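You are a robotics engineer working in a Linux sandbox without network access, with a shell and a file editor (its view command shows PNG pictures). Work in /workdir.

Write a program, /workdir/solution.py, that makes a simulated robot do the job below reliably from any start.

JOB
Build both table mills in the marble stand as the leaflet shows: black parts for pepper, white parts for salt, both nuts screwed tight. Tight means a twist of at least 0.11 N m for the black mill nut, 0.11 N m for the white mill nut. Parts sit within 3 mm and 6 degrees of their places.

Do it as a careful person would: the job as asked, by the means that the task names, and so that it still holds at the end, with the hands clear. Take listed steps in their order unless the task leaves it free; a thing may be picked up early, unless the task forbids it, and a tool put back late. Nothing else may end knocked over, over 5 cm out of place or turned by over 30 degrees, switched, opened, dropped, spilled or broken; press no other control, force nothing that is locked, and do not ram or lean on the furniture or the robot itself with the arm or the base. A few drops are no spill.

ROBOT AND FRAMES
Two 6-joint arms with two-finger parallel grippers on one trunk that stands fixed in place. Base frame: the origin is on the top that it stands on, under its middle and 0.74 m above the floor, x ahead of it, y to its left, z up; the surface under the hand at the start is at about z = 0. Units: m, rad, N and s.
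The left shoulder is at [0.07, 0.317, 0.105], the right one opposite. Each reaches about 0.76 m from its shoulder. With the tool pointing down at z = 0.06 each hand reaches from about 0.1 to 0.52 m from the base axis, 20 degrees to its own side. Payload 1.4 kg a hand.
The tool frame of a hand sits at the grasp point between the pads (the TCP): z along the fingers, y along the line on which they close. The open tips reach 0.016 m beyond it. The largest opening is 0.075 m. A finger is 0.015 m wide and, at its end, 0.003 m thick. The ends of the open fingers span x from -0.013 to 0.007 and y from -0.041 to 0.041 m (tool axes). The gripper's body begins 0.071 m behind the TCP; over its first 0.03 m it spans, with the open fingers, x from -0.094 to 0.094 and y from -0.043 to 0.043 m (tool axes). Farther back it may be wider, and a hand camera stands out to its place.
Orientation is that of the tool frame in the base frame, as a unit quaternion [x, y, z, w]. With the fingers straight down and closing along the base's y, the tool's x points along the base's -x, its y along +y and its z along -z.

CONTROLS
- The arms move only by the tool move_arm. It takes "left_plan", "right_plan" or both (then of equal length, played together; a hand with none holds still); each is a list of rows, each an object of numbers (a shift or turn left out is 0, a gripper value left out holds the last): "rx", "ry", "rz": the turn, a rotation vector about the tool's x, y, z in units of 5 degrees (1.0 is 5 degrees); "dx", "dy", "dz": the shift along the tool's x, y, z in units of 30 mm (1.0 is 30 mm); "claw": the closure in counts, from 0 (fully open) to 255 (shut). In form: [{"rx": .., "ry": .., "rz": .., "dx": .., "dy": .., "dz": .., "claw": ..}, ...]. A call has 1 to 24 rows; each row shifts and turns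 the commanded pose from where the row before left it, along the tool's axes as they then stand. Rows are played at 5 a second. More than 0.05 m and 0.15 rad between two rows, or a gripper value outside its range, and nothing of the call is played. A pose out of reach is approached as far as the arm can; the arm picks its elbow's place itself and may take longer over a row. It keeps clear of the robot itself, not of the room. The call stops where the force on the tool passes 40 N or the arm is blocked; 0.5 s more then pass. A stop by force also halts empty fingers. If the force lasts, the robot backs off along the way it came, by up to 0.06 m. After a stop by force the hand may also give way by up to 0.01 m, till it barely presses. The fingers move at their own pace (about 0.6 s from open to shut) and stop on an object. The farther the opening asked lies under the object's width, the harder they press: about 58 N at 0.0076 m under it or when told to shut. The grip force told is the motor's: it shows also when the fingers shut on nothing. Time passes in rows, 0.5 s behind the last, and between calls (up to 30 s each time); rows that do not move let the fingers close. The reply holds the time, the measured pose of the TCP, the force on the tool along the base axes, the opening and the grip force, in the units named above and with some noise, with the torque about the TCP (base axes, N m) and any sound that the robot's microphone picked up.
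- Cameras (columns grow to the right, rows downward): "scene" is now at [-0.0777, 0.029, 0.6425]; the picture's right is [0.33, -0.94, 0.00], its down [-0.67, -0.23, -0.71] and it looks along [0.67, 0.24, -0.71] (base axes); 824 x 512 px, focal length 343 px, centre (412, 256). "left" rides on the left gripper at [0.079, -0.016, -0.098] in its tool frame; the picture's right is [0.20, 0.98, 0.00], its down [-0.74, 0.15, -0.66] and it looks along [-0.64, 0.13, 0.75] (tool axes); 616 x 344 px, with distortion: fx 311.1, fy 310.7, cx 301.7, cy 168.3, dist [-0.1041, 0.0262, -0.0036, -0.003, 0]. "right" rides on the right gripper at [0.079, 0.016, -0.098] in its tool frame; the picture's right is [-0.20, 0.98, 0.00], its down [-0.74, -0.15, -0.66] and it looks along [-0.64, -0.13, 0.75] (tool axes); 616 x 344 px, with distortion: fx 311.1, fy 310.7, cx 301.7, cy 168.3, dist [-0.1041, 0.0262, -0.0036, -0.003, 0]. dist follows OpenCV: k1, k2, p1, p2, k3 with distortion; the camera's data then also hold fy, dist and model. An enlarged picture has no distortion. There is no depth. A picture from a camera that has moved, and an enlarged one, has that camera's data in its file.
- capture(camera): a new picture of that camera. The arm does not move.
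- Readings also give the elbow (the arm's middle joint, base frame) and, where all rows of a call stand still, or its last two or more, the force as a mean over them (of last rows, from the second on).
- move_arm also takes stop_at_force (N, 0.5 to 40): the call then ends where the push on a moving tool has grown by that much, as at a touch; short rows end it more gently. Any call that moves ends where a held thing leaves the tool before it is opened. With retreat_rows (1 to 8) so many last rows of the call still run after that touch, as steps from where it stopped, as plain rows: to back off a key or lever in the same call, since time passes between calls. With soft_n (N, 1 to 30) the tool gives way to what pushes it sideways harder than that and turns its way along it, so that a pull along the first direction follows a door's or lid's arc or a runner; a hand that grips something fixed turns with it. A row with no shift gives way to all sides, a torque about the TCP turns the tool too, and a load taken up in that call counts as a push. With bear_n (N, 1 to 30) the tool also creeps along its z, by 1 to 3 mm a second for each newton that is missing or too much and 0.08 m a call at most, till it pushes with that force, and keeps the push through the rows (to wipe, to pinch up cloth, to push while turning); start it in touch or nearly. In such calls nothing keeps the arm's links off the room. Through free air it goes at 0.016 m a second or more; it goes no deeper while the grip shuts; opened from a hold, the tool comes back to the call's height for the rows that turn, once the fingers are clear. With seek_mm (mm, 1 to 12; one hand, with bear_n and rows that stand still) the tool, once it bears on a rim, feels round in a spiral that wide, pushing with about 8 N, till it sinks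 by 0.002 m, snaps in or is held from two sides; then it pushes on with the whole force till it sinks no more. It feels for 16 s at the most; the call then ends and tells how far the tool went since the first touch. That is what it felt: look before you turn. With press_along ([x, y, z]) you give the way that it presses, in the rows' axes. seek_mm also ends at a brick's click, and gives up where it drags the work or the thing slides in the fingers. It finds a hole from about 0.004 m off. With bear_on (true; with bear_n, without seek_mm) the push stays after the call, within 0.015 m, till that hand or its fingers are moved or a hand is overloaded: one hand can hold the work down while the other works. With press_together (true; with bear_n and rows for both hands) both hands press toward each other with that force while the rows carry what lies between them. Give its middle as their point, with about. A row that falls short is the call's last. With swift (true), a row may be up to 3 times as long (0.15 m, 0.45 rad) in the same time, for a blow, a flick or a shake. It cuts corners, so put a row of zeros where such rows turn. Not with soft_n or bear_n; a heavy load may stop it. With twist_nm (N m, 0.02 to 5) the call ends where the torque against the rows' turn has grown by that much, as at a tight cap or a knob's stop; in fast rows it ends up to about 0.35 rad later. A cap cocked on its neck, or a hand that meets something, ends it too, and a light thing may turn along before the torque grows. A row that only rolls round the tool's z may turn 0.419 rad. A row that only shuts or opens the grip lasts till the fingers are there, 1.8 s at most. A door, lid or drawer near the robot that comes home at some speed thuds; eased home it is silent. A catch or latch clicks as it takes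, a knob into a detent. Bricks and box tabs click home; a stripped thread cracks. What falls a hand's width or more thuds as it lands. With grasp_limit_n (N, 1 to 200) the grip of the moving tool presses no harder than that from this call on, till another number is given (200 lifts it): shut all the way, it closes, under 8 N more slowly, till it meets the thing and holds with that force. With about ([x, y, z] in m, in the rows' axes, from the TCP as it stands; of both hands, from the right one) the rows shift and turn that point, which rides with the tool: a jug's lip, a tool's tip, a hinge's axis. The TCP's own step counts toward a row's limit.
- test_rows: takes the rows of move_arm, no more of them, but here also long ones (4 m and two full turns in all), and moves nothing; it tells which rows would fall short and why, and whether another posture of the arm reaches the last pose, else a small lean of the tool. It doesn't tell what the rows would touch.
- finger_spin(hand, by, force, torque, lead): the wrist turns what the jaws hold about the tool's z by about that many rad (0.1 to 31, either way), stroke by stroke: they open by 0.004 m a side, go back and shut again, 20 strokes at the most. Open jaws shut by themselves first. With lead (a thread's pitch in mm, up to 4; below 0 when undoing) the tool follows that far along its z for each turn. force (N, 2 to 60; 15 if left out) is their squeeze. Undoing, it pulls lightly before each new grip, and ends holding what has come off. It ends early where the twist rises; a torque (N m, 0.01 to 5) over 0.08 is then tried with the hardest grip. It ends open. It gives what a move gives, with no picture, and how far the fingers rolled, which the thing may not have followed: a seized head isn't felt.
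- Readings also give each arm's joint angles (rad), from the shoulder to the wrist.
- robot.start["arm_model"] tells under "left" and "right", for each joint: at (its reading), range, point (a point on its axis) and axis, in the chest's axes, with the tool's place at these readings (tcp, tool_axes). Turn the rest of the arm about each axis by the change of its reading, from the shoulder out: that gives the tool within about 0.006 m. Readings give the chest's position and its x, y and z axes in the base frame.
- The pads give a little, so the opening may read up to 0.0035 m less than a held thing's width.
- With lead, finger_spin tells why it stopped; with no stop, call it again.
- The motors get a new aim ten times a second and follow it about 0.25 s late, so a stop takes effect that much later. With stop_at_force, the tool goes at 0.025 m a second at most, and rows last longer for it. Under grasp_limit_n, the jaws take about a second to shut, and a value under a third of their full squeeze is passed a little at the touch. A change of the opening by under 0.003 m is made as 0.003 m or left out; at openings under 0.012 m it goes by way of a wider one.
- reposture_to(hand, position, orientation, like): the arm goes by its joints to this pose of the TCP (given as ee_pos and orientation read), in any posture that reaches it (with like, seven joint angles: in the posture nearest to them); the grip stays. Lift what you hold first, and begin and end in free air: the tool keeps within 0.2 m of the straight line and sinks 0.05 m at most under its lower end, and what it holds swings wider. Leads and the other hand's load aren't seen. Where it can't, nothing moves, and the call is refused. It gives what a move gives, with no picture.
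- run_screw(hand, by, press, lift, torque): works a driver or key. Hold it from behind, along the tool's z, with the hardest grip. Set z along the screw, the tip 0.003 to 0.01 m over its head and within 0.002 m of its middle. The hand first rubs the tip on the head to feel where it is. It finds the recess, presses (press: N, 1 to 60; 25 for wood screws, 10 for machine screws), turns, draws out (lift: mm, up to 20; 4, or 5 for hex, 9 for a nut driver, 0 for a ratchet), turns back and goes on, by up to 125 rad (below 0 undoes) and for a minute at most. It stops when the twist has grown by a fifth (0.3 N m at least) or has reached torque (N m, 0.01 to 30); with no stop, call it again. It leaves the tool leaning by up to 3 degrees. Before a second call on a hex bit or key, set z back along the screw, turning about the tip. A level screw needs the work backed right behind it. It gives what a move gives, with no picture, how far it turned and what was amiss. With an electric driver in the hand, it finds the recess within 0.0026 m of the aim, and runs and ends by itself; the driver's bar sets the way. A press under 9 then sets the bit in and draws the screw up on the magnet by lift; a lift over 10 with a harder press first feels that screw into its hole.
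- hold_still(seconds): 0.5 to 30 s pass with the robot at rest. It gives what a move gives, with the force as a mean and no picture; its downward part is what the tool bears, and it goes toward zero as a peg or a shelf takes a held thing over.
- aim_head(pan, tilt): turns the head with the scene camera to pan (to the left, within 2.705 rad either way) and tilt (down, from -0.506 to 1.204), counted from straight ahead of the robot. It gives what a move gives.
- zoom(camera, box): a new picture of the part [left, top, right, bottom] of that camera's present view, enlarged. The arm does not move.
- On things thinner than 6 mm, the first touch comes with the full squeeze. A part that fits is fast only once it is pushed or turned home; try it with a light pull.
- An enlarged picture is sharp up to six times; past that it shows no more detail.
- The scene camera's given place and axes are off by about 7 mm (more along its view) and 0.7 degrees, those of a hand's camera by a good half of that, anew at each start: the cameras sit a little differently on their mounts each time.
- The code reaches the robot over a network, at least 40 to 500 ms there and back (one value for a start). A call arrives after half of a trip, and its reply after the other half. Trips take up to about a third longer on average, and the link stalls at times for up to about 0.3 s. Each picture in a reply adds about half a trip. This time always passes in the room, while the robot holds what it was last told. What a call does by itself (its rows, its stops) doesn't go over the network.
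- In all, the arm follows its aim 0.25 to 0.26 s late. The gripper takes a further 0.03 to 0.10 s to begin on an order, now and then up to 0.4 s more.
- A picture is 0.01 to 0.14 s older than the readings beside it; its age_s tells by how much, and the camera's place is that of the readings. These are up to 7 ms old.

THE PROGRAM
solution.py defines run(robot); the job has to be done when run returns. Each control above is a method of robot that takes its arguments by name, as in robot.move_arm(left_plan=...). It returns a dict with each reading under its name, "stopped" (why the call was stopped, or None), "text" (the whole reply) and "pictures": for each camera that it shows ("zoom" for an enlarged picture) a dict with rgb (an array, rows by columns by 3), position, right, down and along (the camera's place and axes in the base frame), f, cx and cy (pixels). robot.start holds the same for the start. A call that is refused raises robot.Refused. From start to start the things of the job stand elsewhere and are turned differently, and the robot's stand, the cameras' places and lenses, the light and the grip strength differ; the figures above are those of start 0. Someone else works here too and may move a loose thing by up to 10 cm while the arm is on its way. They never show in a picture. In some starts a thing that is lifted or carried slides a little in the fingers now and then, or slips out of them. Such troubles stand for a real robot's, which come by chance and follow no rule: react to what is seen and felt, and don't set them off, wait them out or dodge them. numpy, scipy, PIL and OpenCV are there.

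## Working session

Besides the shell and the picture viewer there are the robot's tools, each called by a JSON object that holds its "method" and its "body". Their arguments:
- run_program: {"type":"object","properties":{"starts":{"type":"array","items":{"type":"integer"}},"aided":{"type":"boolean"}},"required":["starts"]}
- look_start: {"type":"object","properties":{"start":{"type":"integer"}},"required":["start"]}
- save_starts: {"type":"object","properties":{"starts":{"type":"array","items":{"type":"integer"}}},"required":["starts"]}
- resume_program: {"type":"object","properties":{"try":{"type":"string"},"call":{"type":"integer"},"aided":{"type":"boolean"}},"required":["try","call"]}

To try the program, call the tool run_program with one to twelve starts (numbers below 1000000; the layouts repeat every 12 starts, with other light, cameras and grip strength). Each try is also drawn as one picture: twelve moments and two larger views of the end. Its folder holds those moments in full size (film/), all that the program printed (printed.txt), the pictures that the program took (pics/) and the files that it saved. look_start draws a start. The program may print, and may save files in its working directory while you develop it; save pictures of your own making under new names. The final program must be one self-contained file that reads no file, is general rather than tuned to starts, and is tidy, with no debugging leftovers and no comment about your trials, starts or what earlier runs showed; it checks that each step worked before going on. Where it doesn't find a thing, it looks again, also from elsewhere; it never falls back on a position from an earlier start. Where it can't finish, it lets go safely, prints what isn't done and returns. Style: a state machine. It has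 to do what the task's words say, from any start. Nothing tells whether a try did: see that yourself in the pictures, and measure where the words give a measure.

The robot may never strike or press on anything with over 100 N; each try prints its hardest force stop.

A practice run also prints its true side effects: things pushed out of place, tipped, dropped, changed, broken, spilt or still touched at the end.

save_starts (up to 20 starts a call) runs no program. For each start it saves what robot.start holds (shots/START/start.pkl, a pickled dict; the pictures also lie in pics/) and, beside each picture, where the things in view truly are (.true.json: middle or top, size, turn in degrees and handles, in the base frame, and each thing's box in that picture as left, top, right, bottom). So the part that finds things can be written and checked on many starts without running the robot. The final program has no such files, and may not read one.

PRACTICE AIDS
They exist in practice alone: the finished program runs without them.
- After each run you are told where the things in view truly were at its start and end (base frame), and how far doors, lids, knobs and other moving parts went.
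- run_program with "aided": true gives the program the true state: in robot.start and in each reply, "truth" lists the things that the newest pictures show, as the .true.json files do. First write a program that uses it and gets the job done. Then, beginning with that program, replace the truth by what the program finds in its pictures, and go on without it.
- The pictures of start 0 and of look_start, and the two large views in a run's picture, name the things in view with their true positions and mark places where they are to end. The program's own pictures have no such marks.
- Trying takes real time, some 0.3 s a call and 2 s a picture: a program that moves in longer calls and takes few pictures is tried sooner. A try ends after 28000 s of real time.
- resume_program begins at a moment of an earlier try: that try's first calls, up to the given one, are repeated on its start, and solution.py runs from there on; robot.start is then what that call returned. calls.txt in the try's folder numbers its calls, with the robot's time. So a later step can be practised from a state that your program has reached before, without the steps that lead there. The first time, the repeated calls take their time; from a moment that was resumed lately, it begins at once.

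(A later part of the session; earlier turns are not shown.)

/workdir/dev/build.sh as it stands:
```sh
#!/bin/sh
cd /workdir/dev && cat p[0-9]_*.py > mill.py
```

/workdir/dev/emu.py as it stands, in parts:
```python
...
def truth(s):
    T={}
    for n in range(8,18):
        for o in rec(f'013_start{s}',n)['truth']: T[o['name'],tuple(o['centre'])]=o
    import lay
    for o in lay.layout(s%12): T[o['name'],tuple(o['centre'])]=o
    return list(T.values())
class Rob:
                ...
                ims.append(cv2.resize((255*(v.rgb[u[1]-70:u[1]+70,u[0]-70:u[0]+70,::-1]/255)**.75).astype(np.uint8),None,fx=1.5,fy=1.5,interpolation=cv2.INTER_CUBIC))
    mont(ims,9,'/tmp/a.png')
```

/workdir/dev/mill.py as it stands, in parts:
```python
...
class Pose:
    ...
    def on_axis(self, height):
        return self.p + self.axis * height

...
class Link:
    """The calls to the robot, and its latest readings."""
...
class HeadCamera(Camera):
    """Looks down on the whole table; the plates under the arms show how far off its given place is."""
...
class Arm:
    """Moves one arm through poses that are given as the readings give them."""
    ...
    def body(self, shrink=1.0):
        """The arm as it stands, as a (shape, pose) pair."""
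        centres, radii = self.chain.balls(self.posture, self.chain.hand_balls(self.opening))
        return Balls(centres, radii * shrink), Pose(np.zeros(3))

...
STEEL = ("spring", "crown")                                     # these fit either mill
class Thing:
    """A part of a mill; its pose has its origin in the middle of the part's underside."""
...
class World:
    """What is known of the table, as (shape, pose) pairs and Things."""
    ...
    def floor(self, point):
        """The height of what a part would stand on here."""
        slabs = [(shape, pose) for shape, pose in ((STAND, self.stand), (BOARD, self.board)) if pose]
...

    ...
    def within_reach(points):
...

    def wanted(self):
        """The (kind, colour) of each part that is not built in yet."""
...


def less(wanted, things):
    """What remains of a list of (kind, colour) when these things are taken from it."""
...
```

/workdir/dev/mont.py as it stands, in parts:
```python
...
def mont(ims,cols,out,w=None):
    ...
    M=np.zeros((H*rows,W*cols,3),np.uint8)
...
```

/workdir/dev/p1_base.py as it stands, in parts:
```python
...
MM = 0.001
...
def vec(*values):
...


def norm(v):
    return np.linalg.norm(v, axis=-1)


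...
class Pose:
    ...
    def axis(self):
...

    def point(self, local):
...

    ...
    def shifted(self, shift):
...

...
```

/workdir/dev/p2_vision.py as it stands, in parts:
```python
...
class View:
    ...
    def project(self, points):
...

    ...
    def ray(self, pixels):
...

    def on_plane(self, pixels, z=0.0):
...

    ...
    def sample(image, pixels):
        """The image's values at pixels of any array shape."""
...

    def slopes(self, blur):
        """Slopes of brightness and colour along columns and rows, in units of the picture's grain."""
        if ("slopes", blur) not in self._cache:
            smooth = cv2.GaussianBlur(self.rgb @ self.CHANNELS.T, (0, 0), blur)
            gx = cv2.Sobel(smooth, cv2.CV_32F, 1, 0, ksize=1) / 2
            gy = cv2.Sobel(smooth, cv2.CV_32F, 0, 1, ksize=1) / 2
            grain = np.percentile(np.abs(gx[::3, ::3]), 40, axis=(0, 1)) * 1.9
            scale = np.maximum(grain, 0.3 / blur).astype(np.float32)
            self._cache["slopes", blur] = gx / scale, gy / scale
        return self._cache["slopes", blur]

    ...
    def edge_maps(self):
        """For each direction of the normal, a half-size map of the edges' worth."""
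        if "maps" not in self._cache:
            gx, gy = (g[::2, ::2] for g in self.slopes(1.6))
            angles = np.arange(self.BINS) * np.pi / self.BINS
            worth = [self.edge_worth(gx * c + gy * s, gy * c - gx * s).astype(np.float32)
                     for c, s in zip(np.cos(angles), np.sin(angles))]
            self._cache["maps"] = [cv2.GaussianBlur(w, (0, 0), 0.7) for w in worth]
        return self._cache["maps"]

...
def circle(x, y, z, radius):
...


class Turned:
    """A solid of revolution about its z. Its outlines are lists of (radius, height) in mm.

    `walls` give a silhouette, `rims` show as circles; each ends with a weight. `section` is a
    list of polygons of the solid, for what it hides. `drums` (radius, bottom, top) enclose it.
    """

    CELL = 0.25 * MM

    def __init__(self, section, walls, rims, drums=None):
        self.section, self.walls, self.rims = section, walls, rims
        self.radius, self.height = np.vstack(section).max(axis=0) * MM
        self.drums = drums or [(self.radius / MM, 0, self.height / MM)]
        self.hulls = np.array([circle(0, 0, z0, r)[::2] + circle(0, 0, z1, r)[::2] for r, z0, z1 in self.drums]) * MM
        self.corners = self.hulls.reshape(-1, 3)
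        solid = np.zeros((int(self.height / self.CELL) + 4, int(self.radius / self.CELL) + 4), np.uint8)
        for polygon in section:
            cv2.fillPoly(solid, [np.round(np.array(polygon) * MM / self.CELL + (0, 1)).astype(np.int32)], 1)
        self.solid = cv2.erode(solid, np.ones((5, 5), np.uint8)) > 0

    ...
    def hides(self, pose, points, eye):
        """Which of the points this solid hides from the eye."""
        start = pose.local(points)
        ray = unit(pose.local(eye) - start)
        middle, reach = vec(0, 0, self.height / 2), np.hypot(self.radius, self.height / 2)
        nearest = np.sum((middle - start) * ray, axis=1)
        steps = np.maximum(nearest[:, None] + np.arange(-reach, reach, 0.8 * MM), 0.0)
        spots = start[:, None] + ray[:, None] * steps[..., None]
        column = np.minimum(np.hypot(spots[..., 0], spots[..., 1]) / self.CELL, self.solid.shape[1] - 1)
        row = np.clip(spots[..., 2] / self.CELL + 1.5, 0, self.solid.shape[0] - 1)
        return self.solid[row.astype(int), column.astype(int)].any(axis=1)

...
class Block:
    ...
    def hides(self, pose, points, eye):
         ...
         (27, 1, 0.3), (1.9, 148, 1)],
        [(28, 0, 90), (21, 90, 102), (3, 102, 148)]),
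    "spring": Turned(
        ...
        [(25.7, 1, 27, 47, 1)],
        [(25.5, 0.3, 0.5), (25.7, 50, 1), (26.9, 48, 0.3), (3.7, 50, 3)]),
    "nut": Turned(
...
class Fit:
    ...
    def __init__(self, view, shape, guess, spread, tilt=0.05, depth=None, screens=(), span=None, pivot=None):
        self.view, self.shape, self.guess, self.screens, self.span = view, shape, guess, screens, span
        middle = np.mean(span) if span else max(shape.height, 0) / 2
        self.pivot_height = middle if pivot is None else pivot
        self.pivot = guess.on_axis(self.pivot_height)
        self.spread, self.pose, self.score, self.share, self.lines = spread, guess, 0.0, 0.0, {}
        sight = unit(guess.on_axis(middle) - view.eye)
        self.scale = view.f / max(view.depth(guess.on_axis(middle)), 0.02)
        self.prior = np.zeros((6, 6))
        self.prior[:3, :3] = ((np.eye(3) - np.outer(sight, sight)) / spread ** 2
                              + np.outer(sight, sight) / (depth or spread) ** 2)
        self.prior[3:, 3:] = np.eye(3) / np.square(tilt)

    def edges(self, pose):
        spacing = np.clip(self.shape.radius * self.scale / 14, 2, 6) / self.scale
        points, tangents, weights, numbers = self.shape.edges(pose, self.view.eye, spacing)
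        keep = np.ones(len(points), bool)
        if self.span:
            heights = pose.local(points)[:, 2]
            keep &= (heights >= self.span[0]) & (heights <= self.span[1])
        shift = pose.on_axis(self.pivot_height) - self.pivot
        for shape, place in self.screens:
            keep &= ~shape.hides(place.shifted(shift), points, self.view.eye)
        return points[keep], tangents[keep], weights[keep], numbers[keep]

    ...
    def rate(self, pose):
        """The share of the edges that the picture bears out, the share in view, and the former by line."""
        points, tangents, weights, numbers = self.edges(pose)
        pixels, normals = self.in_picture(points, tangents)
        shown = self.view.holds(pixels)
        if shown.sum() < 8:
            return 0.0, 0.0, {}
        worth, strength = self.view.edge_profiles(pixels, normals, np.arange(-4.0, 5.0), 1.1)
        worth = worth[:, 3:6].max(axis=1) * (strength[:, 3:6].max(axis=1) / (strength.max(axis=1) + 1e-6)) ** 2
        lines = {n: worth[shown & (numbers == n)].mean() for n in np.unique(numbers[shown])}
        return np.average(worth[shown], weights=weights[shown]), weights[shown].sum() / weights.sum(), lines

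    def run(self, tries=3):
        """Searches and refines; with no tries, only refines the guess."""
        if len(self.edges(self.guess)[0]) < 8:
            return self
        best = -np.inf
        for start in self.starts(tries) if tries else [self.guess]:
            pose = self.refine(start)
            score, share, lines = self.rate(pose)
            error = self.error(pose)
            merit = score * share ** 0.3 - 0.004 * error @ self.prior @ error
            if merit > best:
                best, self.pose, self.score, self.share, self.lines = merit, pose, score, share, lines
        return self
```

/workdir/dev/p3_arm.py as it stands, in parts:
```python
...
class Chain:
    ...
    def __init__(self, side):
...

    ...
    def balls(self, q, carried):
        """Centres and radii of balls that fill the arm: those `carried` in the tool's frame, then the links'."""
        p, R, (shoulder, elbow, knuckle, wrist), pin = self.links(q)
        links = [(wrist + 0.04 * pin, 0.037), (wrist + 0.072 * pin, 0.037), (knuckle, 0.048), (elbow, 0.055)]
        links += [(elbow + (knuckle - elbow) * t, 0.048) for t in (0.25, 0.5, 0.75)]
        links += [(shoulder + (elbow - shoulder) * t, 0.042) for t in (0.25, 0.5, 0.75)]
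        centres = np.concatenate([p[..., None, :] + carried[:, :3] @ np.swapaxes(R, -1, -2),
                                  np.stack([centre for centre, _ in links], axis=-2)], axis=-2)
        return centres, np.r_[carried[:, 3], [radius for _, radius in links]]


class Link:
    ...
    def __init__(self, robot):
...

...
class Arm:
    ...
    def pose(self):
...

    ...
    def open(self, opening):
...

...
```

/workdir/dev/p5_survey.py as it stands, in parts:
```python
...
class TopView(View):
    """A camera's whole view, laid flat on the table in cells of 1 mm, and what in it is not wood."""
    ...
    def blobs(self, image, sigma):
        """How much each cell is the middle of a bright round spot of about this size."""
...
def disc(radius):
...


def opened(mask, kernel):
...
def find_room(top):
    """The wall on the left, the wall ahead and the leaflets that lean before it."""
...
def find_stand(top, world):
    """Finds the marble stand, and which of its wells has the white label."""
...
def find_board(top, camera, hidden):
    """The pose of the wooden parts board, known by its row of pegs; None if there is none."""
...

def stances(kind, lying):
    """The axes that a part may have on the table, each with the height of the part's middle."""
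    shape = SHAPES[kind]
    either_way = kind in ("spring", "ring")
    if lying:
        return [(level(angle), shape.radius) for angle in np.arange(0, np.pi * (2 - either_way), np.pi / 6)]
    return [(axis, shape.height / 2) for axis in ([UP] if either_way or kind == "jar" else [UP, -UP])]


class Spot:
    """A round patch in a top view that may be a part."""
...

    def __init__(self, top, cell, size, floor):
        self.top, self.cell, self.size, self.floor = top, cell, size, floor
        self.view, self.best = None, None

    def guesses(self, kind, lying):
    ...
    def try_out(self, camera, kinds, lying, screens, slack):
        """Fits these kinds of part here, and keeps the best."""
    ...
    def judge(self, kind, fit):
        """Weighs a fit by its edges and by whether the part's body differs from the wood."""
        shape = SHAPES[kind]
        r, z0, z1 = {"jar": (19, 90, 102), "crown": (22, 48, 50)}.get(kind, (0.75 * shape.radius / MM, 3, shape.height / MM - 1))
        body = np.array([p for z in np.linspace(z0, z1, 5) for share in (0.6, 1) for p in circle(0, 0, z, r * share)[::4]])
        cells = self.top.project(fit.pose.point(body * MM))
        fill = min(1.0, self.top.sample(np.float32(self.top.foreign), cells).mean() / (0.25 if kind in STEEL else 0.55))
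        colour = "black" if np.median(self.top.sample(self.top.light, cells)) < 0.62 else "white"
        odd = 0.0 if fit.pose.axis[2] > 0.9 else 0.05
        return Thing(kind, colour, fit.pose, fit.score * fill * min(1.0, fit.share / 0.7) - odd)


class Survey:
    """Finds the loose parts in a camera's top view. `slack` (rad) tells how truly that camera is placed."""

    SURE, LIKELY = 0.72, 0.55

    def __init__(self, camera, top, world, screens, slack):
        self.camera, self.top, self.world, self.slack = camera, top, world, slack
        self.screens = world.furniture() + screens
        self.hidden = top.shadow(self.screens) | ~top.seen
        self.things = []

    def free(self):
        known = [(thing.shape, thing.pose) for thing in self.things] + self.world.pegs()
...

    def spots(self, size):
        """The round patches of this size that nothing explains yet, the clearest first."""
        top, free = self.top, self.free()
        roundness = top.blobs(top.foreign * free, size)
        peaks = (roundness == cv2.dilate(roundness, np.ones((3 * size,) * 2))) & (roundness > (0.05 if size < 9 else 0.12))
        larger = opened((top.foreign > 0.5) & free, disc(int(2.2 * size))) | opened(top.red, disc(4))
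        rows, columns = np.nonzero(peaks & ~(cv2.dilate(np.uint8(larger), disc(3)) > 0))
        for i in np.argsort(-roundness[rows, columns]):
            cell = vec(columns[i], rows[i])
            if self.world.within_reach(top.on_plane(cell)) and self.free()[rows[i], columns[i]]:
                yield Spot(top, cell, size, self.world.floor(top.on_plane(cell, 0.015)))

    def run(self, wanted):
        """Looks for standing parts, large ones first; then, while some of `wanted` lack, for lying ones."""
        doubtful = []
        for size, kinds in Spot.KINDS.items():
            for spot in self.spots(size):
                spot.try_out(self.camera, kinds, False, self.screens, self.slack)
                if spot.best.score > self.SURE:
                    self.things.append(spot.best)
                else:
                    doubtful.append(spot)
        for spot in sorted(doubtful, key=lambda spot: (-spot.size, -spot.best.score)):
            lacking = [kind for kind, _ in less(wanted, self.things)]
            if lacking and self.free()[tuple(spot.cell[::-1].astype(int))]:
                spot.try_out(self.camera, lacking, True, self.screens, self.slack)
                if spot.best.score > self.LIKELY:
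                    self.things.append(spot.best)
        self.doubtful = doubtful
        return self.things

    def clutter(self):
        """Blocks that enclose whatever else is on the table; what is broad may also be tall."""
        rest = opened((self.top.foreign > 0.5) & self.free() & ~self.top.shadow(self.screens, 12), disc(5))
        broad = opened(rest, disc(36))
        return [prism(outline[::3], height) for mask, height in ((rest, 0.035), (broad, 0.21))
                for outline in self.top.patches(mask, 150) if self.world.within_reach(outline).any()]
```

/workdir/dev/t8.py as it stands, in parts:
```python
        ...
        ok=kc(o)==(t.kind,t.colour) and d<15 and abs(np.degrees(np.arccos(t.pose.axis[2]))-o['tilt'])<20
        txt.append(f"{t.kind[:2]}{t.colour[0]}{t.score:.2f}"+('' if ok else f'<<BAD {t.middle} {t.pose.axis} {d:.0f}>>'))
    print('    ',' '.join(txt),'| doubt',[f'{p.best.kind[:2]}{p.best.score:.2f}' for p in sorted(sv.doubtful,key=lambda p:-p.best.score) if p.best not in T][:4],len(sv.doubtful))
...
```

```bash
cd /workdir/dev; python - <<'E'
s=open('p1_base.py').read()
s=s.replace("return np.linalg.norm(v, axis=-1)",'return np.sqrt(np.einsum("...i,...i", v, v))')
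open('p1_base.py','w').write(s)
s=open('p2_vision.py').read()
s=s.replace('''        self.view, self.shape, self.guess, self.screens, self.span = view, shape, guess, screens, span
''','''        self.view, self.shape, self.guess, self.span = view, shape, guess, span
        outline = guess.point(shape.corners[::3] * (1.05, 1.05, 1.0))
        self.screens = [(solid, place) for solid, place in screens if solid.hides(place, outline, view.eye).any()]
''')
s=s.replace('''        middle, reach = vec(0, 0, self.height / 2), np.hypot(self.radius, self.height / 2)
        nearest = np.sum((middle - start) * ray, axis=1)
        steps = np.maximum(nearest[:, None] + np.arange(-reach, reach, 0.8 * MM), 0.0)
        spots = start[:, None] + ray[:, None] * steps[..., None]
        column = np.minimum(np.hypot(spots[..., 0], spots[..., 1]) / self.CELL, self.solid.shape[1] - 1)
        row = np.clip(spots[..., 2] / self.CELL + 1.5, 0, self.solid.shape[0] - 1)
        return''','''        flat = np.maximum(norm(ray[:, :2]), 1e-3)
        nearest = -np.sum(start[:, :2] * ray[:, :2], axis=1) / flat ** 2
        inside = np.sqrt(np.maximum(self.radius ** 2 - norm(start[:, :2] + ray[:, :2] * nearest[:, None]) ** 2, 0)) / flat
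        ends = np.sort((vec(0, self.height) - start[:, 2:]) / (ray[:, 2:] + 1e-9), axis=1)
        enters, leaves = np.maximum(np.maximum(nearest - inside, ends[:, 0]), 0), np.minimum(nearest + inside, ends[:, 1])
        steps = np.linspace(enters, np.maximum(leaves, enters), 64, axis=1)
        x, y, z = (start[:, k, None] + ray[:, k, None] * steps for k in range(3))
        column = np.minimum(np.sqrt(x * x + y * y) / self.CELL, self.solid.shape[1] - 1)
        row = np.clip(z / self.CELL + 1.5, 0, self.solid.shape[0] - 1)
        return''')
s=s.replace('''            gx, gy = (g[::2, ::2] for g in self.slopes(1.6))
            angles = np.arange(self.BINS) * np.pi / self.BINS''','''            gx, gy = (g[::2, ::2].copy() for g in self.slopes(1.6))
            angles = np.float32(np.arange(self.BINS) * np.pi / self.BINS)''')
s=s.replace("grain = np.percentile(np.abs(gx[::3, ::3]), 40, axis=(0, 1)) * 1.9","grain = np.percentile(np.abs(gx[::7, ::7]), 40, axis=(0, 1)) * 1.9")
s=s.replace("smooth = cv2.GaussianBlur(self.rgb @ self.CHANNELS.T, (0, 0), blur)","smooth = cv2.GaussianBlur(cv2.transform(self.rgb, self.CHANNELS), (0, 0), blur)")
s=s.replace('''            gx = cv2.Sobel(smooth, cv2.CV_32F, 1, 0, ksize=1) / 2
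            gy = cv2.Sobel(smooth, cv2.CV_32F, 0, 1, ksize=1) / 2
''','''            gx, gy = (cv2.Sobel(smooth, cv2.CV_32F, *order, ksize=1, scale=0.5) for order in ((1, 0), (0, 1)))
''')
s=s.replace('''            scale = np.maximum(grain, 0.3 / blur).astype(np.float32)
            self._cache["slopes", blur] = gx / scale, gy / scale''','''            scale = np.diag(1 / np.maximum(grain, 0.3 / blur))
            self._cache["slopes", blur] = cv2.transform(gx, scale), cv2.transform(gy, scale)''')
open('p2_vision.py','w').write(s)
s=open('p3_arm.py').read()
s=s.replace("links += [(shoulder + (elbow - shoulder) * t, 0.042) for t in (0.25, 0.5, 0.75)]","links += [(shoulder + (elbow - shoulder) * t, 0.042) for t in (0.75, 0.5, 0.25)] + [(shoulder, 0.055)]")
open('p3_arm.py','w').write(s)
s=open('p5_survey.py').read()
a=s.index('    def spots(self'); b=s.index('    def clutter(self')
s=s[:a]+'''    def spots(self, size):
        """The round patches of this size that have wood around them and that nothing explains yet."""
        top, free = self.top, self.free()
        odd = top.foreign * free
        roundness = top.blobs(odd, size)
        peaks = (roundness == cv2.dilate(roundness, np.ones((3 * size,) * 2))) & (roundness > (0.05 if size < 9 else 0.11))
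        around, spots = np.array(circle(0, 0, 0, 1))[:, :2], []
        for row, column in zip(*np.nonzero(peaks & free & ~self.red)):
            cell = vec(column, row)
            filled = np.mean([top.sample(odd, cell + around * size * reach) for reach in (0.4, 0.8, 1.2)])
            alone = np.mean(top.sample(top.foreign, cell + around * (2.3 * size + 6)) < 0.3)
            if filled > {19: 0.62, 9: 0.4, 4: 0.22}[size] and alone > 0.4 and self.world.within_reach(top.on_plane(cell)):
                spots.append(Spot(top, cell, size, self.world.floor(top.on_plane(cell, 0.015)), alone + filled))
        return sorted(spots, key=lambda spot: -spot.promise)

    def run(self, wanted):
        """Looks for the `wanted` parts: standing ones first, from large to small, then lying ones."""
        doubtful = []
        for size, kinds in Spot.KINDS.items():
            for spot in self.spots(size):
                if any(kind in kinds for kind, _ in less(wanted, self.things)) and self.free()[spot.index]:
                    spot.try_out(self.camera, kinds, False, self.screens, self.slack)
                    if spot.best.score > self.SURE:
                        self.things.append(spot.best)
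                    else:
                        doubtful.append(spot)
        for spot in sorted(doubtful, key=lambda spot: (-spot.size, -spot.best.score)):
            lacking = [kind for kind, _ in less(wanted, self.things)]
            if spot.best.kind in lacking + [kind for kind in Spot.KINDS[spot.size] if lacking] and self.free()[spot.index]:
                spot.try_out(self.camera, lacking, True, self.screens, self.slack)
                if spot.best.score > self.LIKELY:
                    self.things.append(spot.best)
        self.doubtful = doubtful
        return self.things

'''+s[b:]
s=s.replace("if spot.best.kind in lacking + [kind for kind in Spot.KINDS[spot.size] if lacking] and self.free()[spot.index]:","if set(lacking) & set(Spot.KINDS[spot.size]) and self.free()[spot.index]:")
s=s.replace('''    def __init__(self, top, cell, size, floor):
        self.top, self.cell, self.size, self.floor = top, cell, size, floor
        self.view, self.best = None, None
''','''    def __init__(self, top, cell, size, floor, promise):
        self.top, self.cell, self.size, self.floor, self.promise = top, cell, size, floor, promise
        self.index, self.view, self.best = (int(cell[1]), int(cell[0])), None, None
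''')
s=s.replace('''        self.things = []

    def free''','''        self.red = cv2.dilate(np.uint8(opened(top.red, disc(4))), disc(8)) > 0
        self.things = []

    def free''')
s=s.replace("SURE, LIKELY = 0.72, 0.55","SURE, LIKELY = 0.72, 0.6")
s=s.replace('''        odd = 0.0 if fit.pose.axis[2] > 0.9 else 0.05
        return Thing(kind, colour, fit.pose, fit.score * fill * min(1.0, fit.share / 0.7) - odd)
''','''        thing = Thing(kind, colour, fit.pose, fit.score * fill * min(1.0, fit.share / 0.7))
        resting = self.floor + (shape.height / 2 if abs(fit.pose.axis[2]) > 0.7 else shape.radius)
        thing.pose = fit.pose.shifted(self.top.on_plane(self.top.project(thing.middle), resting) - thing.middle)
        thing.score -= 0.0 if thing.upright else 0.05
        return thing
''')
open('p5_survey.py','w').write(s)
E
sh build.sh; python t8.py 12 13 14 15 16 17 18 19 20 21 22 23
```

```text
12 stand [0.37 0.29] -86.0 pepper [0.38 0.35] board [0.25 0.34 0.  ] 31 [1.23 0.5  0.23 6.46] lack []
     jaw0.85 crs0.79 crs0.75 cob0.86 cow0.86 nuw0.94 nub0.86 riw0.95 rib0.95 sps0.80 sps0.74 jab0.71 | doubt ['cr0.42', 'nu0.35', 'cr0.34', 'nu0.33'] 9
13 stand [0.32 0.39] -88.0 pepper [0.33 0.33] board [ 0.2   0.39 -0.  ] 30 [1.05 0.63 0.22 4.58] lack []
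     crs0.84 crs0.82 jab0.85 jaw0.89 cow0.86 cob0.77 nub0.81 nuw0.89 riw0.91 rib0.94 sps0.83 sps0.72 | doubt ['sp0.70', 'sp0.65', 'sp0.36', 'ri0.35'] 7
14 stand [0.31 0.42] -92.0 pepper [0.31 0.37] board [ 0.2   0.39 -0.  ] 104 [ 1.04  0.53  0.24 15.96] lack []
     crs0.81 crs0.82 jaw0.91 nuw0.92 cow0.82 riw0.97 rib0.91 cob0.83 sps0.87 jab0.68 nub0.63<<BAD [ 0.19 -0.42  0.01] [-0.  0.  1.] 396>> sps0.67<<BAD [ 0.46 -0.48  0.01] [-0.  0.  1.] 555>> | doubt ['sp0.62', 'nu0.55', 'sp0.51', 'sp0.50'] 84
15 stand [0.37 0.3 ] -89.0 pepper [0.38 0.36] board [0.24 0.34 0.  ] 29 [1.16 0.54 0.17 4.85] lack []
     crs0.80 crs0.86 jaw0.87 jab0.76 nuw0.92 cob0.89 nub0.83 cow0.94 rib0.95 riw0.78 sps0.82 sps0.84 | doubt ['sp0.71', 'cr0.41', 'ri0.40', 'nu0.39'] 6
16 stand [0.34 0.27] -91.0 pepper [0.35 0.32] board [ 0.25  0.24 -0.  ] 78 [1.03 0.36 0.23 7.47] lack []
     crs0.82 crs0.81 jab0.86 jaw0.86 nub0.83 cob0.86 cow0.86 nuw0.89 rib0.93 riw0.98 sps0.80 sps0.91<<BAD [0.41 0.42 0.01] [ 0.78  0.62 -0.  ] 3>> | doubt ['sp0.65', 'sp0.61', 'sp0.51', 'sp0.48'] 56
17 stand [0.29 0.28] -93.0 pepper [0.3  0.33] board [ 0.2   0.29 -0.  ] 31 [1.18 0.73 0.31 6.8 ] lack []
     crs0.82 crs0.80 jaw0.88 nub0.78 nuw0.86 cow0.84 riw0.92 cob0.84 rib0.90 sps0.80 sps0.75 jab0.90<<BAD [-0.01  0.49  0.03] [ 1.   -0.    0.02] 255>> | doubt ['co0.42', 'nu0.33', 'nu0.32', 'cr0.32'] 9
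18 stand [0.4  0.28] 92.0 pepper [0.39 0.23] board [ 0.26  0.18 -0.  ] 30 [1.13 0.38 0.25 8.43] lack [('crown', 'steel')]
     crs0.88 jaw0.88 jab0.75 nuw0.88 nub0.86 cow0.92 cob0.90 rib0.96 riw0.97 sps0.86 sps0.79 | doubt ['cr0.49', 'cr0.46', 'cr0.44', 'cr0.41'] 8
19 stand [0.3  0.17] -86.0 pepper [0.31 0.11] board [ 0.2   0.14 -0.  ] 29 [1.01 0.36 0.23 4.87] lack []
     crs0.86 jaw0.88 crs0.85 jab0.76 nub0.80 cob0.88 cow0.79 nuw0.87 riw0.96 rib0.91 sps0.76 sps0.82 | doubt ['nu0.37', 'nu0.37', 'cr0.36', 'nu0.35'] 6
20 stand [0.41 0.26] -122.0 pepper [0.45 0.3 ] board [0.21 0.17 0.  ] 87 [ 1.1   0.43  0.26 10.68] lack []
     crs0.86 jaw0.91 crs0.83 jab0.77 nuw0.91 nub0.80 cow0.88 cob0.90 riw0.99 rib0.98 sps0.85 sps0.65<<BAD [-0.02  0.04  0.01] [-0.59  0.81 -0.04] 186>> | doubt ['ja0.68', 'sp0.51', 'sp0.51', 'sp0.49'] 65
21 stand [0.33 0.27] -87.0 pepper [0.34 0.33] board [ 0.2   0.29 -0.  ] 39 [ 1.11  0.54  0.26 10.22] lack [('ring', 'white')]
     crs0.86 crs0.80 jaw0.88 jab0.75 nub0.82 cow0.86 cob0.80 nuw0.93 rib0.91 sps0.80 sps0.74 | doubt ['nu0.57', 'ri0.56', 'nu0.55', 'co0.43'] 17
22 stand [0.38 0.3 ] -89.0 pepper [0.39 0.36] board [0.25 0.34 0.  ] 27 [1.29 0.53 0.22 4.32] lack []
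     crs0.80 crs0.83 jab0.83 jaw0.85 nuw0.87 cob0.89 cow0.87 nub0.83 rib0.92 riw0.95 sps0.79 sps0.77 | doubt ['sp0.51', 'ri0.43', 'ri0.41', 'cr0.33'] 4
23 stand [0.39 0.34] -99.0 pepper [0.41 0.39] board [ 0.25  0.34 -0.  ] 44 [ 1.1   0.58  0.26 10.3 ] lack [('ring', 'white')]
     crs0.75 crs0.84 jaw0.87 jab0.77 cow0.85 nub0.85 cob0.87 rib0.98 nuw0.86 sps0.76 sps0.74 rib0.68<<BAD [0.15 0.39 0.01] [-0.01  0.    1.  ] 2>> | doubt ['sp0.67', 'nu0.60', 'nu0.60', 'ri0.46'] 22
```

```bash
cd /workdir/dev; python - <<'E'
s=open('p2_vision.py').read()
s=s.replace('''        shift = pose.on_axis(self.pivot_height) - self.pivot
        for shape''','''        self.whole_weight = weights[keep].sum()
        shift = pose.on_axis(self.pivot_height) - self.pivot
        for shape''')
s=s.replace("weights[shown].sum() / weights.sum(), lines","weights[shown].sum() / self.whole_weight, lines")
s=s.replace("self.spread, self.pose, self.score, self.share, self.lines = spread, guess, 0.0, 0.0, {}","self.spread, self.pose, self.score, self.share, self.lines, self.whole_weight = spread, guess, 0.0, 0.0, {}, 1.0")
s=s.replace('''    def run(self, tries=3):''','''    def skin(self):
        """Points of the shape's upper part that the picture shows."""
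        low, high, radius = self.shape.face
        points = self.pose.point([p for z in np.linspace(low, high, 5) for p in circle(0, 0, z, radius)[::2]])
        for shape, place in self.screens:
            points = points[~shape.hides(place, points, self.view.eye)]
        return points if len(points) else self.pose.p[None]

    def paleness(self):
        """How bright the shape is in blue, against what lies around it."""
        around = self.pose.on_axis(self.shape.height / 4) + circle(0, 0, 0, self.shape.radius + 0.025)
        own, other = (self.view.sample(self.view.rgb, self.view.project(points))[:, 2] for points in (self.skin(), around))
        return np.percentile(own, 70) / (np.percentile(other, 60) + 1)

    def run(self, tries=3):''')
s=s.replace('''    `walls` give a silhouette, `rims` show as circles; each ends with a weight. `section` is a
    list of polygons of the solid, for what it hides. `drums` (radius, bottom, top) enclose it.
''','''    `walls` give a silhouette, `rims` show as circles; each ends with a weight. `section` is a
    list of polygons of the solid, for what it hides. `drums` (radius, bottom, top) enclose it.
    The band `face` (bottom, top, radius) shows its colour.
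''')
s=s.replace("def __init__(self, section, walls, rims, drums=None):","def __init__(self, section, walls, rims, drums=None, face=None):")
s=s.replace('''        self.hulls = np.array([circle''','''        self.face = vec(*face) * MM if face else vec(0.3 * self.height, 0.97 * self.height, 0.85 * self.radius)
        self.hulls = np.array([circle''')
s=s.replace("[(28, 0, 90), (21, 90, 102), (3, 102, 148)]),","[(28, 0, 90), (21, 90, 102), (3, 102, 148)], (90, 102, 19.5)),")
s=s.replace("(26.9, 48, 0.3), (3.7, 50, 3)]),","(26.9, 48, 0.3), (3.7, 50, 3)], face=(46, 50, 18)),")
open('p2_vision.py','w').write(s)
s=open('p5_survey.py').read()
a=s.index('        r, z0, z1 = {"jar"'); b=s.index('        thing = Thing(kind, colour')
s=s[:a]+'''        fill = self.top.sample(self.top.foreign, self.top.project(fit.skin())).mean() / (0.25 if kind in STEEL else 0.55)
'''+s[b:]
s=s.replace("thing = Thing(kind, colour, fit.pose, fit.score * fill * min(1.0, fit.share / 0.7))","thing = Thing(kind, colour_of(fit), fit.pose, fit.score * min(1.0, fill) * min(1.0, fit.share / 0.6))\n        thing.fit = fit")
s=s.replace("def stances(",'''def colour_of(fit):
    return "white" if fit.paleness() > 0.75 else "black"


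def stances(''')
s=s.replace("alone = np.mean(top.sample(top.foreign, cell + around * (2.3 * size + 6)) < 0.3)","alone = 1 - np.mean(top.sample(crowd, cell + around * (2.3 * size + 6)))")
s=s.replace("        odd = top.foreign * free\n","        odd = top.foreign * free\n        crowd = np.float32(top.foreign > 0.3) * (0.5 + 0.5 * np.float32(free))\n")
s=s.replace("self.red = cv2.dilate(np.uint8(opened(top.red, disc(4))), disc(8)) > 0","self.other_job = ((ndimage.distance_transform_edt(~opened(top.red, disc(4))) < 10)\n                          | (ndimage.distance_transform_edt(~opened(top.red, disc(25))) < 110)) & top.red.any()")
s=s.replace("~self.red","~self.other_job")
s=s.replace("{19: 0.62, 9: 0.4, 4: 0.22}","{19: 0.5, 9: 0.4, 4: 0.25}")
open('p5_survey.py','w').write(s)
s=open('t8.py').read()
s=s.replace("{t.score:.2f}\"+","{t.score:.2f}\"+(f'/{t.fit.paleness():.1f}' if t.kind not in STEEL else '')+")
open('t8.py','w').write(s)
E
grep -n "other_job" p5_survey.py; sh build.sh; python t8.py 12 13 14 15 16 17 18 19 20 21 22 23
```

```text
220:        self.other_job = ((ndimage.distance_transform_edt(~opened(top.red, disc(4))) < 10)
236:        for row, column in zip(*np.nonzero(peaks & free & ~self.other_job)):
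12 stand [0.37 0.29] -86.0 pepper [0.38 0.35] board [0.25 0.34 0.  ] 29 [1.19 0.55 0.47 6.75] lack []
     crs0.79 jaw0.85/1.9 crs0.75 cob0.86/0.3 cow0.86/2.4 nuw0.94/2.4 nub0.86/0.3 riw0.95/2.5 rib0.95/0.2 sps0.80 sps0.74 jab0.71/0.4 | doubt ['cr0.34', 'cr0.33', 'cr0.32', 'cr0.31'] 7
13 stand [0.32 0.39] -88.0 pepper [0.33 0.33] board [ 0.2   0.39 -0.  ] 25 [1.32 0.73 0.38 3.96] lack []
     crs0.84 crs0.82 jab0.85/0.5 jaw0.89/2.3 cow0.86/2.3 cob0.77/0.4 nuw0.89/2.5 nub0.81/0.3 riw0.91/2.0 rib0.94/0.2 sps0.83 sps0.72 | doubt ['sp0.70', 'cr0.32'] 2
14 stand [0.31 0.42] -92.0 pepper [0.31 0.37] board [ 0.2   0.39 -0.  ] 87 [ 0.97  0.51  0.41 16.37] lack [('nut', 'black')]
     crs0.81 crs0.82 jaw0.91/2.3 nuw0.92/2.3 cow0.82/2.2 cob0.83/0.2 riw0.97/2.4 rib0.94/0.2 sps0.87 jab0.68/0.4 sps0.62<<BAD [ 0.28 -0.17  0.01] [-0.  0.  1.] 208>> | doubt ['sp0.51', 'ri0.50', 'sp0.49', 'sp0.49'] 67
15 stand [0.37 0.3 ] -89.0 pepper [0.38 0.36] board [0.24 0.34 0.  ] 24 [1.08 0.57 0.35 3.84] lack []
     crs0.80 crs0.86 jaw0.87/2.3 jab0.76/0.4 nuw0.92/2.3 cob0.89/0.2 nub0.83/0.3 cow0.94/2.5 rib0.95/0.3 riw0.78/1.8 sps0.82 sps0.84 | doubt ['nu0.37'] 1
16 stand [0.34 0.27] -91.0 pepper [0.35 0.32] board [ 0.25  0.24 -0.  ] 62 [1.09 0.36 0.44 6.55] lack []
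     crs0.82 crs0.81 jab0.86/0.6 jaw0.86/2.3 nub0.83/0.3 cob0.86/0.2 cow0.86/2.4 nuw0.89/2.4 rib0.93/0.3 riw0.98/2.4 sps0.80 sps0.91<<BAD [0.41 0.42 0.01] [ 0.78  0.62 -0.  ] 3>> | doubt ['sp0.65', 'sp0.51', 'sp0.48', 'sp0.44'] 40
17 stand [0.29 0.28] -93.0 pepper [0.3  0.33] board [ 0.2   0.29 -0.  ] 30 [1.03 0.64 0.47 6.24] lack []
     crs0.82 crs0.80 jaw0.88/2.3 jab0.76/0.5 nub0.78/0.4 nuw0.86/2.3 cow0.84/2.4 cob0.84/0.2 riw0.92/2.4 rib0.90/0.2 sps0.80 sps0.75 | doubt ['cr0.34', 'cr0.32', 'cr0.30', 'cr0.29'] 7
18 stand [0.4  0.28] 92.0 pepper [0.39 0.23] board [ 0.26  0.18 -0.  ] 26 [1.11 0.4  0.39 4.76] lack []
     crs0.88 jaw0.88/2.1 jab0.75/0.4 crs0.87 nuw0.88/2.3 nub0.86/0.5 cow0.92/2.0 cob0.90/0.7 riw0.97/2.4 rib0.96/0.3 sps0.86 sps0.79 | doubt ['cr0.39', 'cr0.31', 'cr0.27'] 3
19 stand [0.3  0.17] -86.0 pepper [0.31 0.11] board [ 0.2   0.14 -0.  ] 26 [1.13 0.4  0.43 4.58] lack []
     crs0.86 crs0.85 jaw0.88/2.1 jab0.76/0.4 nub0.80/0.4 cob0.88/0.3 cow0.79/2.2 nuw0.87/2.5 riw0.96/2.3 rib0.91/0.6 sps0.76 sps0.82 | doubt ['nu0.37', 'cr0.33', 'ri0.21'] 3
20 stand [0.41 0.26] -122.0 pepper [0.45 0.3 ] board [0.21 0.17 0.  ] 73 [1.1  0.45 0.46 8.91] lack []
     crs0.86 crs0.83 jaw0.91/2.3 jab0.77/0.5 nuw0.91/2.3 cow0.88/2.3 nub0.80/0.4 cob0.90/0.2 riw0.98/2.3 rib0.98/0.3 sps0.85 sps0.65<<BAD [-0.02  0.04  0.01] [-0.59  0.81 -0.04] 186>> | doubt ['ja0.68', 'sp0.51', 'sp0.51', 'sp0.49'] 51
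21 stand [0.33 0.27] -87.0 pepper [0.34 0.33] board [ 0.2   0.29 -0.  ] 30 [1.12 0.54 0.38 5.79] lack [('ring', 'white')]
     crs0.86 crs0.80 jaw0.88/2.3 jab0.75/0.4 nub0.82/0.4 cow0.86/2.5 cob0.80/0.2 nuw0.93/2.4 rib0.91/0.2 sps0.80 sps0.74 | doubt ['ri0.36', 'ri0.30', 'co0.29', 'co0.29'] 8
22 stand [0.38 0.3 ] -89.0 pepper [0.39 0.36] board [0.25 0.34 0.  ] 24 [1.06 0.54 0.36 4.01] lack []
     crs0.80 crs0.83 jab0.83/0.5 jaw0.85/2.3 nuw0.87/2.3 cob0.89/0.2 nub0.83/0.4 cow0.87/2.4 rib0.92/0.2 riw0.95/2.1 sps0.79 sps0.77 | doubt ['cr0.33'] 1
23 stand [0.39 0.34] -99.0 pepper [0.41 0.39] board [ 0.25  0.34 -0.  ] 32 [1.07 0.56 0.38 5.62] lack []
     crs0.75 crs0.84 jaw0.87/1.9 jab0.77/0.4 nub0.85/0.5 cow0.85/2.5 cob0.87/0.2 rib0.98/0.4 nuw0.86/2.1 sps0.76 sps0.74 riw0.68/2.4 | doubt ['sp0.67', 'co0.41', 'nu0.37', 'sp0.35'] 10
```

```bash
cd /workdir/dev; sed -i 's/fit.paleness() > 0.75/fit.paleness() > 1.1/' p5_survey.py; sh build.sh; cat > t9.py <<'E'
from emu import *
ims=[]
for s in range(12,24):
    r=Rob(s); L=Link(r); h=HeadCamera(L); w=World(); top=TopView(h,3)
    arms=[Arm(L,'left',1),Arm(L,'right',-1)]
    w.room=find_room(top); find_stand(top,w)
    sv=Survey(h,top,w,[a.body(.8) for a in arms],.01)
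    w.board=find_board(top,h,sv.hidden)
    T=sv.run([k for k in w.wanted() if k[0]!='spring'])
    sp=[o['centre'] for o in truth(s) if 'spring' in o['name']]
    odd=top.foreign*sv.free(); R=top.blobs(odd,4); R6=top.blobs(odd,6)
    tr=[];fa=[]
    S=sv.spots(4)
    for p in S:
        d=min(norm(top.on_plane(p.cell,.01)-c) for c in sp)
        (tr if d<.016 else fa).append((p.promise,R[p.index],R6[p.index],cv2.GaussianBlur(odd,(0,0),6)[p.index]))
    print(s,len(sp),'true',np.array(tr).round(2).tolist(),'false',len(fa),np.sort(np.array(fa+[(0,0,0,0)]*3),0)[::-1][[0,2]].round(2).tolist())
    if s in(14,20):
        for c in sp:
            u=top.project(c).astype(int); ims.append(cv2.resize(np.hstack([top.rgb[u[1]-40:u[1]+40,u[0]-40:u[0]+40,::-1].astype(np.uint8),np.repeat((odd[u[1]-40:u[1]+40,u[0]-40:u[0]+40,None]*255).astype(np.uint8),3,2)]),None,fx=4,fy=4))
mont(ims,2,'/tmp/a.png')
E
python t9.py
```

```text
12 2 true [[1.840000033378601, 0.17000000178813934, 0.12999999523162842, 0.47999998927116394], [1.7899999618530273, 0.20999999344348907, 0.14000000059604645, 0.38999998569488525], [1.75, 0.1599999964237213, 0.09000000357627869, 0.4099999964237213], [1.5399999618530273, 0.1599999964237213, 0.07000000029802322, 0.33000001311302185]] false 31 [[1.7, 0.21, 0.19, 0.74], [1.61, 0.19, 0.15, 0.66]]
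13 2 true [[1.840000033378601, 0.20000000298023224, 0.15000000596046448, 0.47999998927116394], [1.7799999713897705, 0.1599999964237213, 0.12999999523162842, 0.4000000059604645], [1.7599999904632568, 0.18000000715255737, 0.10999999940395355, 0.4399999976158142], [1.690000057220459, 0.12999999523162842, 0.10000000149011612, 0.38999998569488525]] false 40 [[1.61, 0.24, 0.22, 0.7], [1.54, 0.22, 0.17, 0.66]]
14 2 true [[1.899999976158142, 0.20999999344348907, 0.1899999976158142, 0.5099999904632568], [1.7400000095367432, 0.12999999523162842, 0.09000000357627869, 0.4399999976158142]] false 40 [[1.67, 0.24, 0.21, 0.68], [1.63, 0.23, 0.19, 0.66]]
15 2 true [[1.8300000429153442, 0.17000000178813934, 0.12999999523162842, 0.47999998927116394], [1.7699999809265137, 0.17000000178813934, 0.11999999731779099, 0.44999998807907104], [1.75, 0.17000000178813934, 0.10000000149011612, 0.41999998688697815], [1.6399999856948853, 0.17000000178813934, 0.10000000149011612, 0.4399999976158142]] false 36 [[1.74, 0.25, 0.18, 0.8], [1.61, 0.19, 0.16, 0.7]]
16 2 true [[1.8600000143051147, 0.20000000298023224, 0.1599999964237213, 0.47999998927116394], [1.7999999523162842, 0.1599999964237213, 0.11999999731779099, 0.4399999976158142], [1.7799999713897705, 0.15000000596046448, 0.11999999731779099, 0.46000000834465027], [1.75, 0.15000000596046448, 0.10000000149011612, 0.41999998688697815]] false 37 [[1.73, 0.28, 0.25, 0.69], [1.61, 0.21, 0.17, 0.64]]
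17 2 true [[1.8799999952316284, 0.2199999988079071, 0.18000000715255737, 0.47999998927116394], [1.8600000143051147, 0.20999999344348907, 0.17000000178813934, 0.4699999988079071], [1.7200000286102295, 0.15000000596046448, 0.10000000149011612, 0.41999998688697815], [1.7000000476837158, 0.14000000059604645, 0.09000000357627869, 0.4000000059604645]] false 47 [[1.64, 0.26, 0.21, 0.69], [1.61, 0.25, 0.18, 0.67]]
18 2 true [[1.8700000047683716, 0.27000001072883606, 0.23999999463558197, 0.47999998927116394], [1.7899999618530273, 0.18000000715255737, 0.14000000059604645, 0.47999998927116394], [1.6699999570846558, 0.1599999964237213, 0.09000000357627869, 0.4099999964237213]] false 37 [[1.71, 0.26, 0.22, 0.68], [1.64, 0.23, 0.18, 0.64]]
19 2 true [[1.9299999475479126, 0.23000000417232513, 0.2199999988079071, 0.5299999713897705], [1.8600000143051147, 0.20000000298023224, 0.1599999964237213, 0.49000000953674316], [1.7000000476837158, 0.12999999523162842, 0.07999999821186066, 0.4099999964237213]] false 32 [[1.79, 0.27, 0.23, 0.83], [1.67, 0.24, 0.18, 0.69]]
20 2 true [[1.8899999856948853, 0.20999999344348907, 0.1899999976158142, 0.5], [1.8700000047683716, 0.1899999976158142, 0.20000000298023224, 0.4000000059604645]] false 44 [[1.72, 0.24, 0.2, 0.86], [1.62, 0.22, 0.16, 0.68]]
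21 2 true [[1.8200000524520874, 0.1899999976158142, 0.14000000059604645, 0.49000000953674316], [1.809999942779541, 0.18000000715255737, 0.12999999523162842, 0.4300000071525574], [1.7799999713897705, 0.1599999964237213, 0.10999999940395355, 0.4699999988079071], [1.7400000095367432, 0.17000000178813934, 0.10999999940395355, 0.3799999952316284]] false 42 [[1.65, 0.25, 0.2, 0.69], [1.6, 0.22, 0.17, 0.67]]
22 2 true [[1.840000033378601, 0.1899999976158142, 0.15000000596046448, 0.5], [1.75, 0.12999999523162842, 0.10000000149011612, 0.4000000059604645], [1.6399999856948853, 0.10999999940395355, 0.11999999731779099, 0.4399999976158142], [1.6200000047683716, 0.15000000596046448, 0.10999999940395355, 0.4699999988079071]] false 38 [[1.69, 0.19, 0.16, 0.69], [1.61, 0.17, 0.15, 0.64]]
23 2 true [[1.75, 0.15000000596046448, 0.10999999940395355, 0.4099999964237213], [1.75, 0.17000000178813934, 0.10999999940395355, 0.3700000047683716], [1.6699999570846558, 0.12999999523162842, 0.10000000149011612, 0.4099999964237213], [1.659999966621399, 0.10000000149011612, 0.05999999865889549, 0.3499999940395355]] false 34 [[1.66, 0.23, 0.16, 0.69], [1.62, 0.19, 0.15, 0.66]]
```

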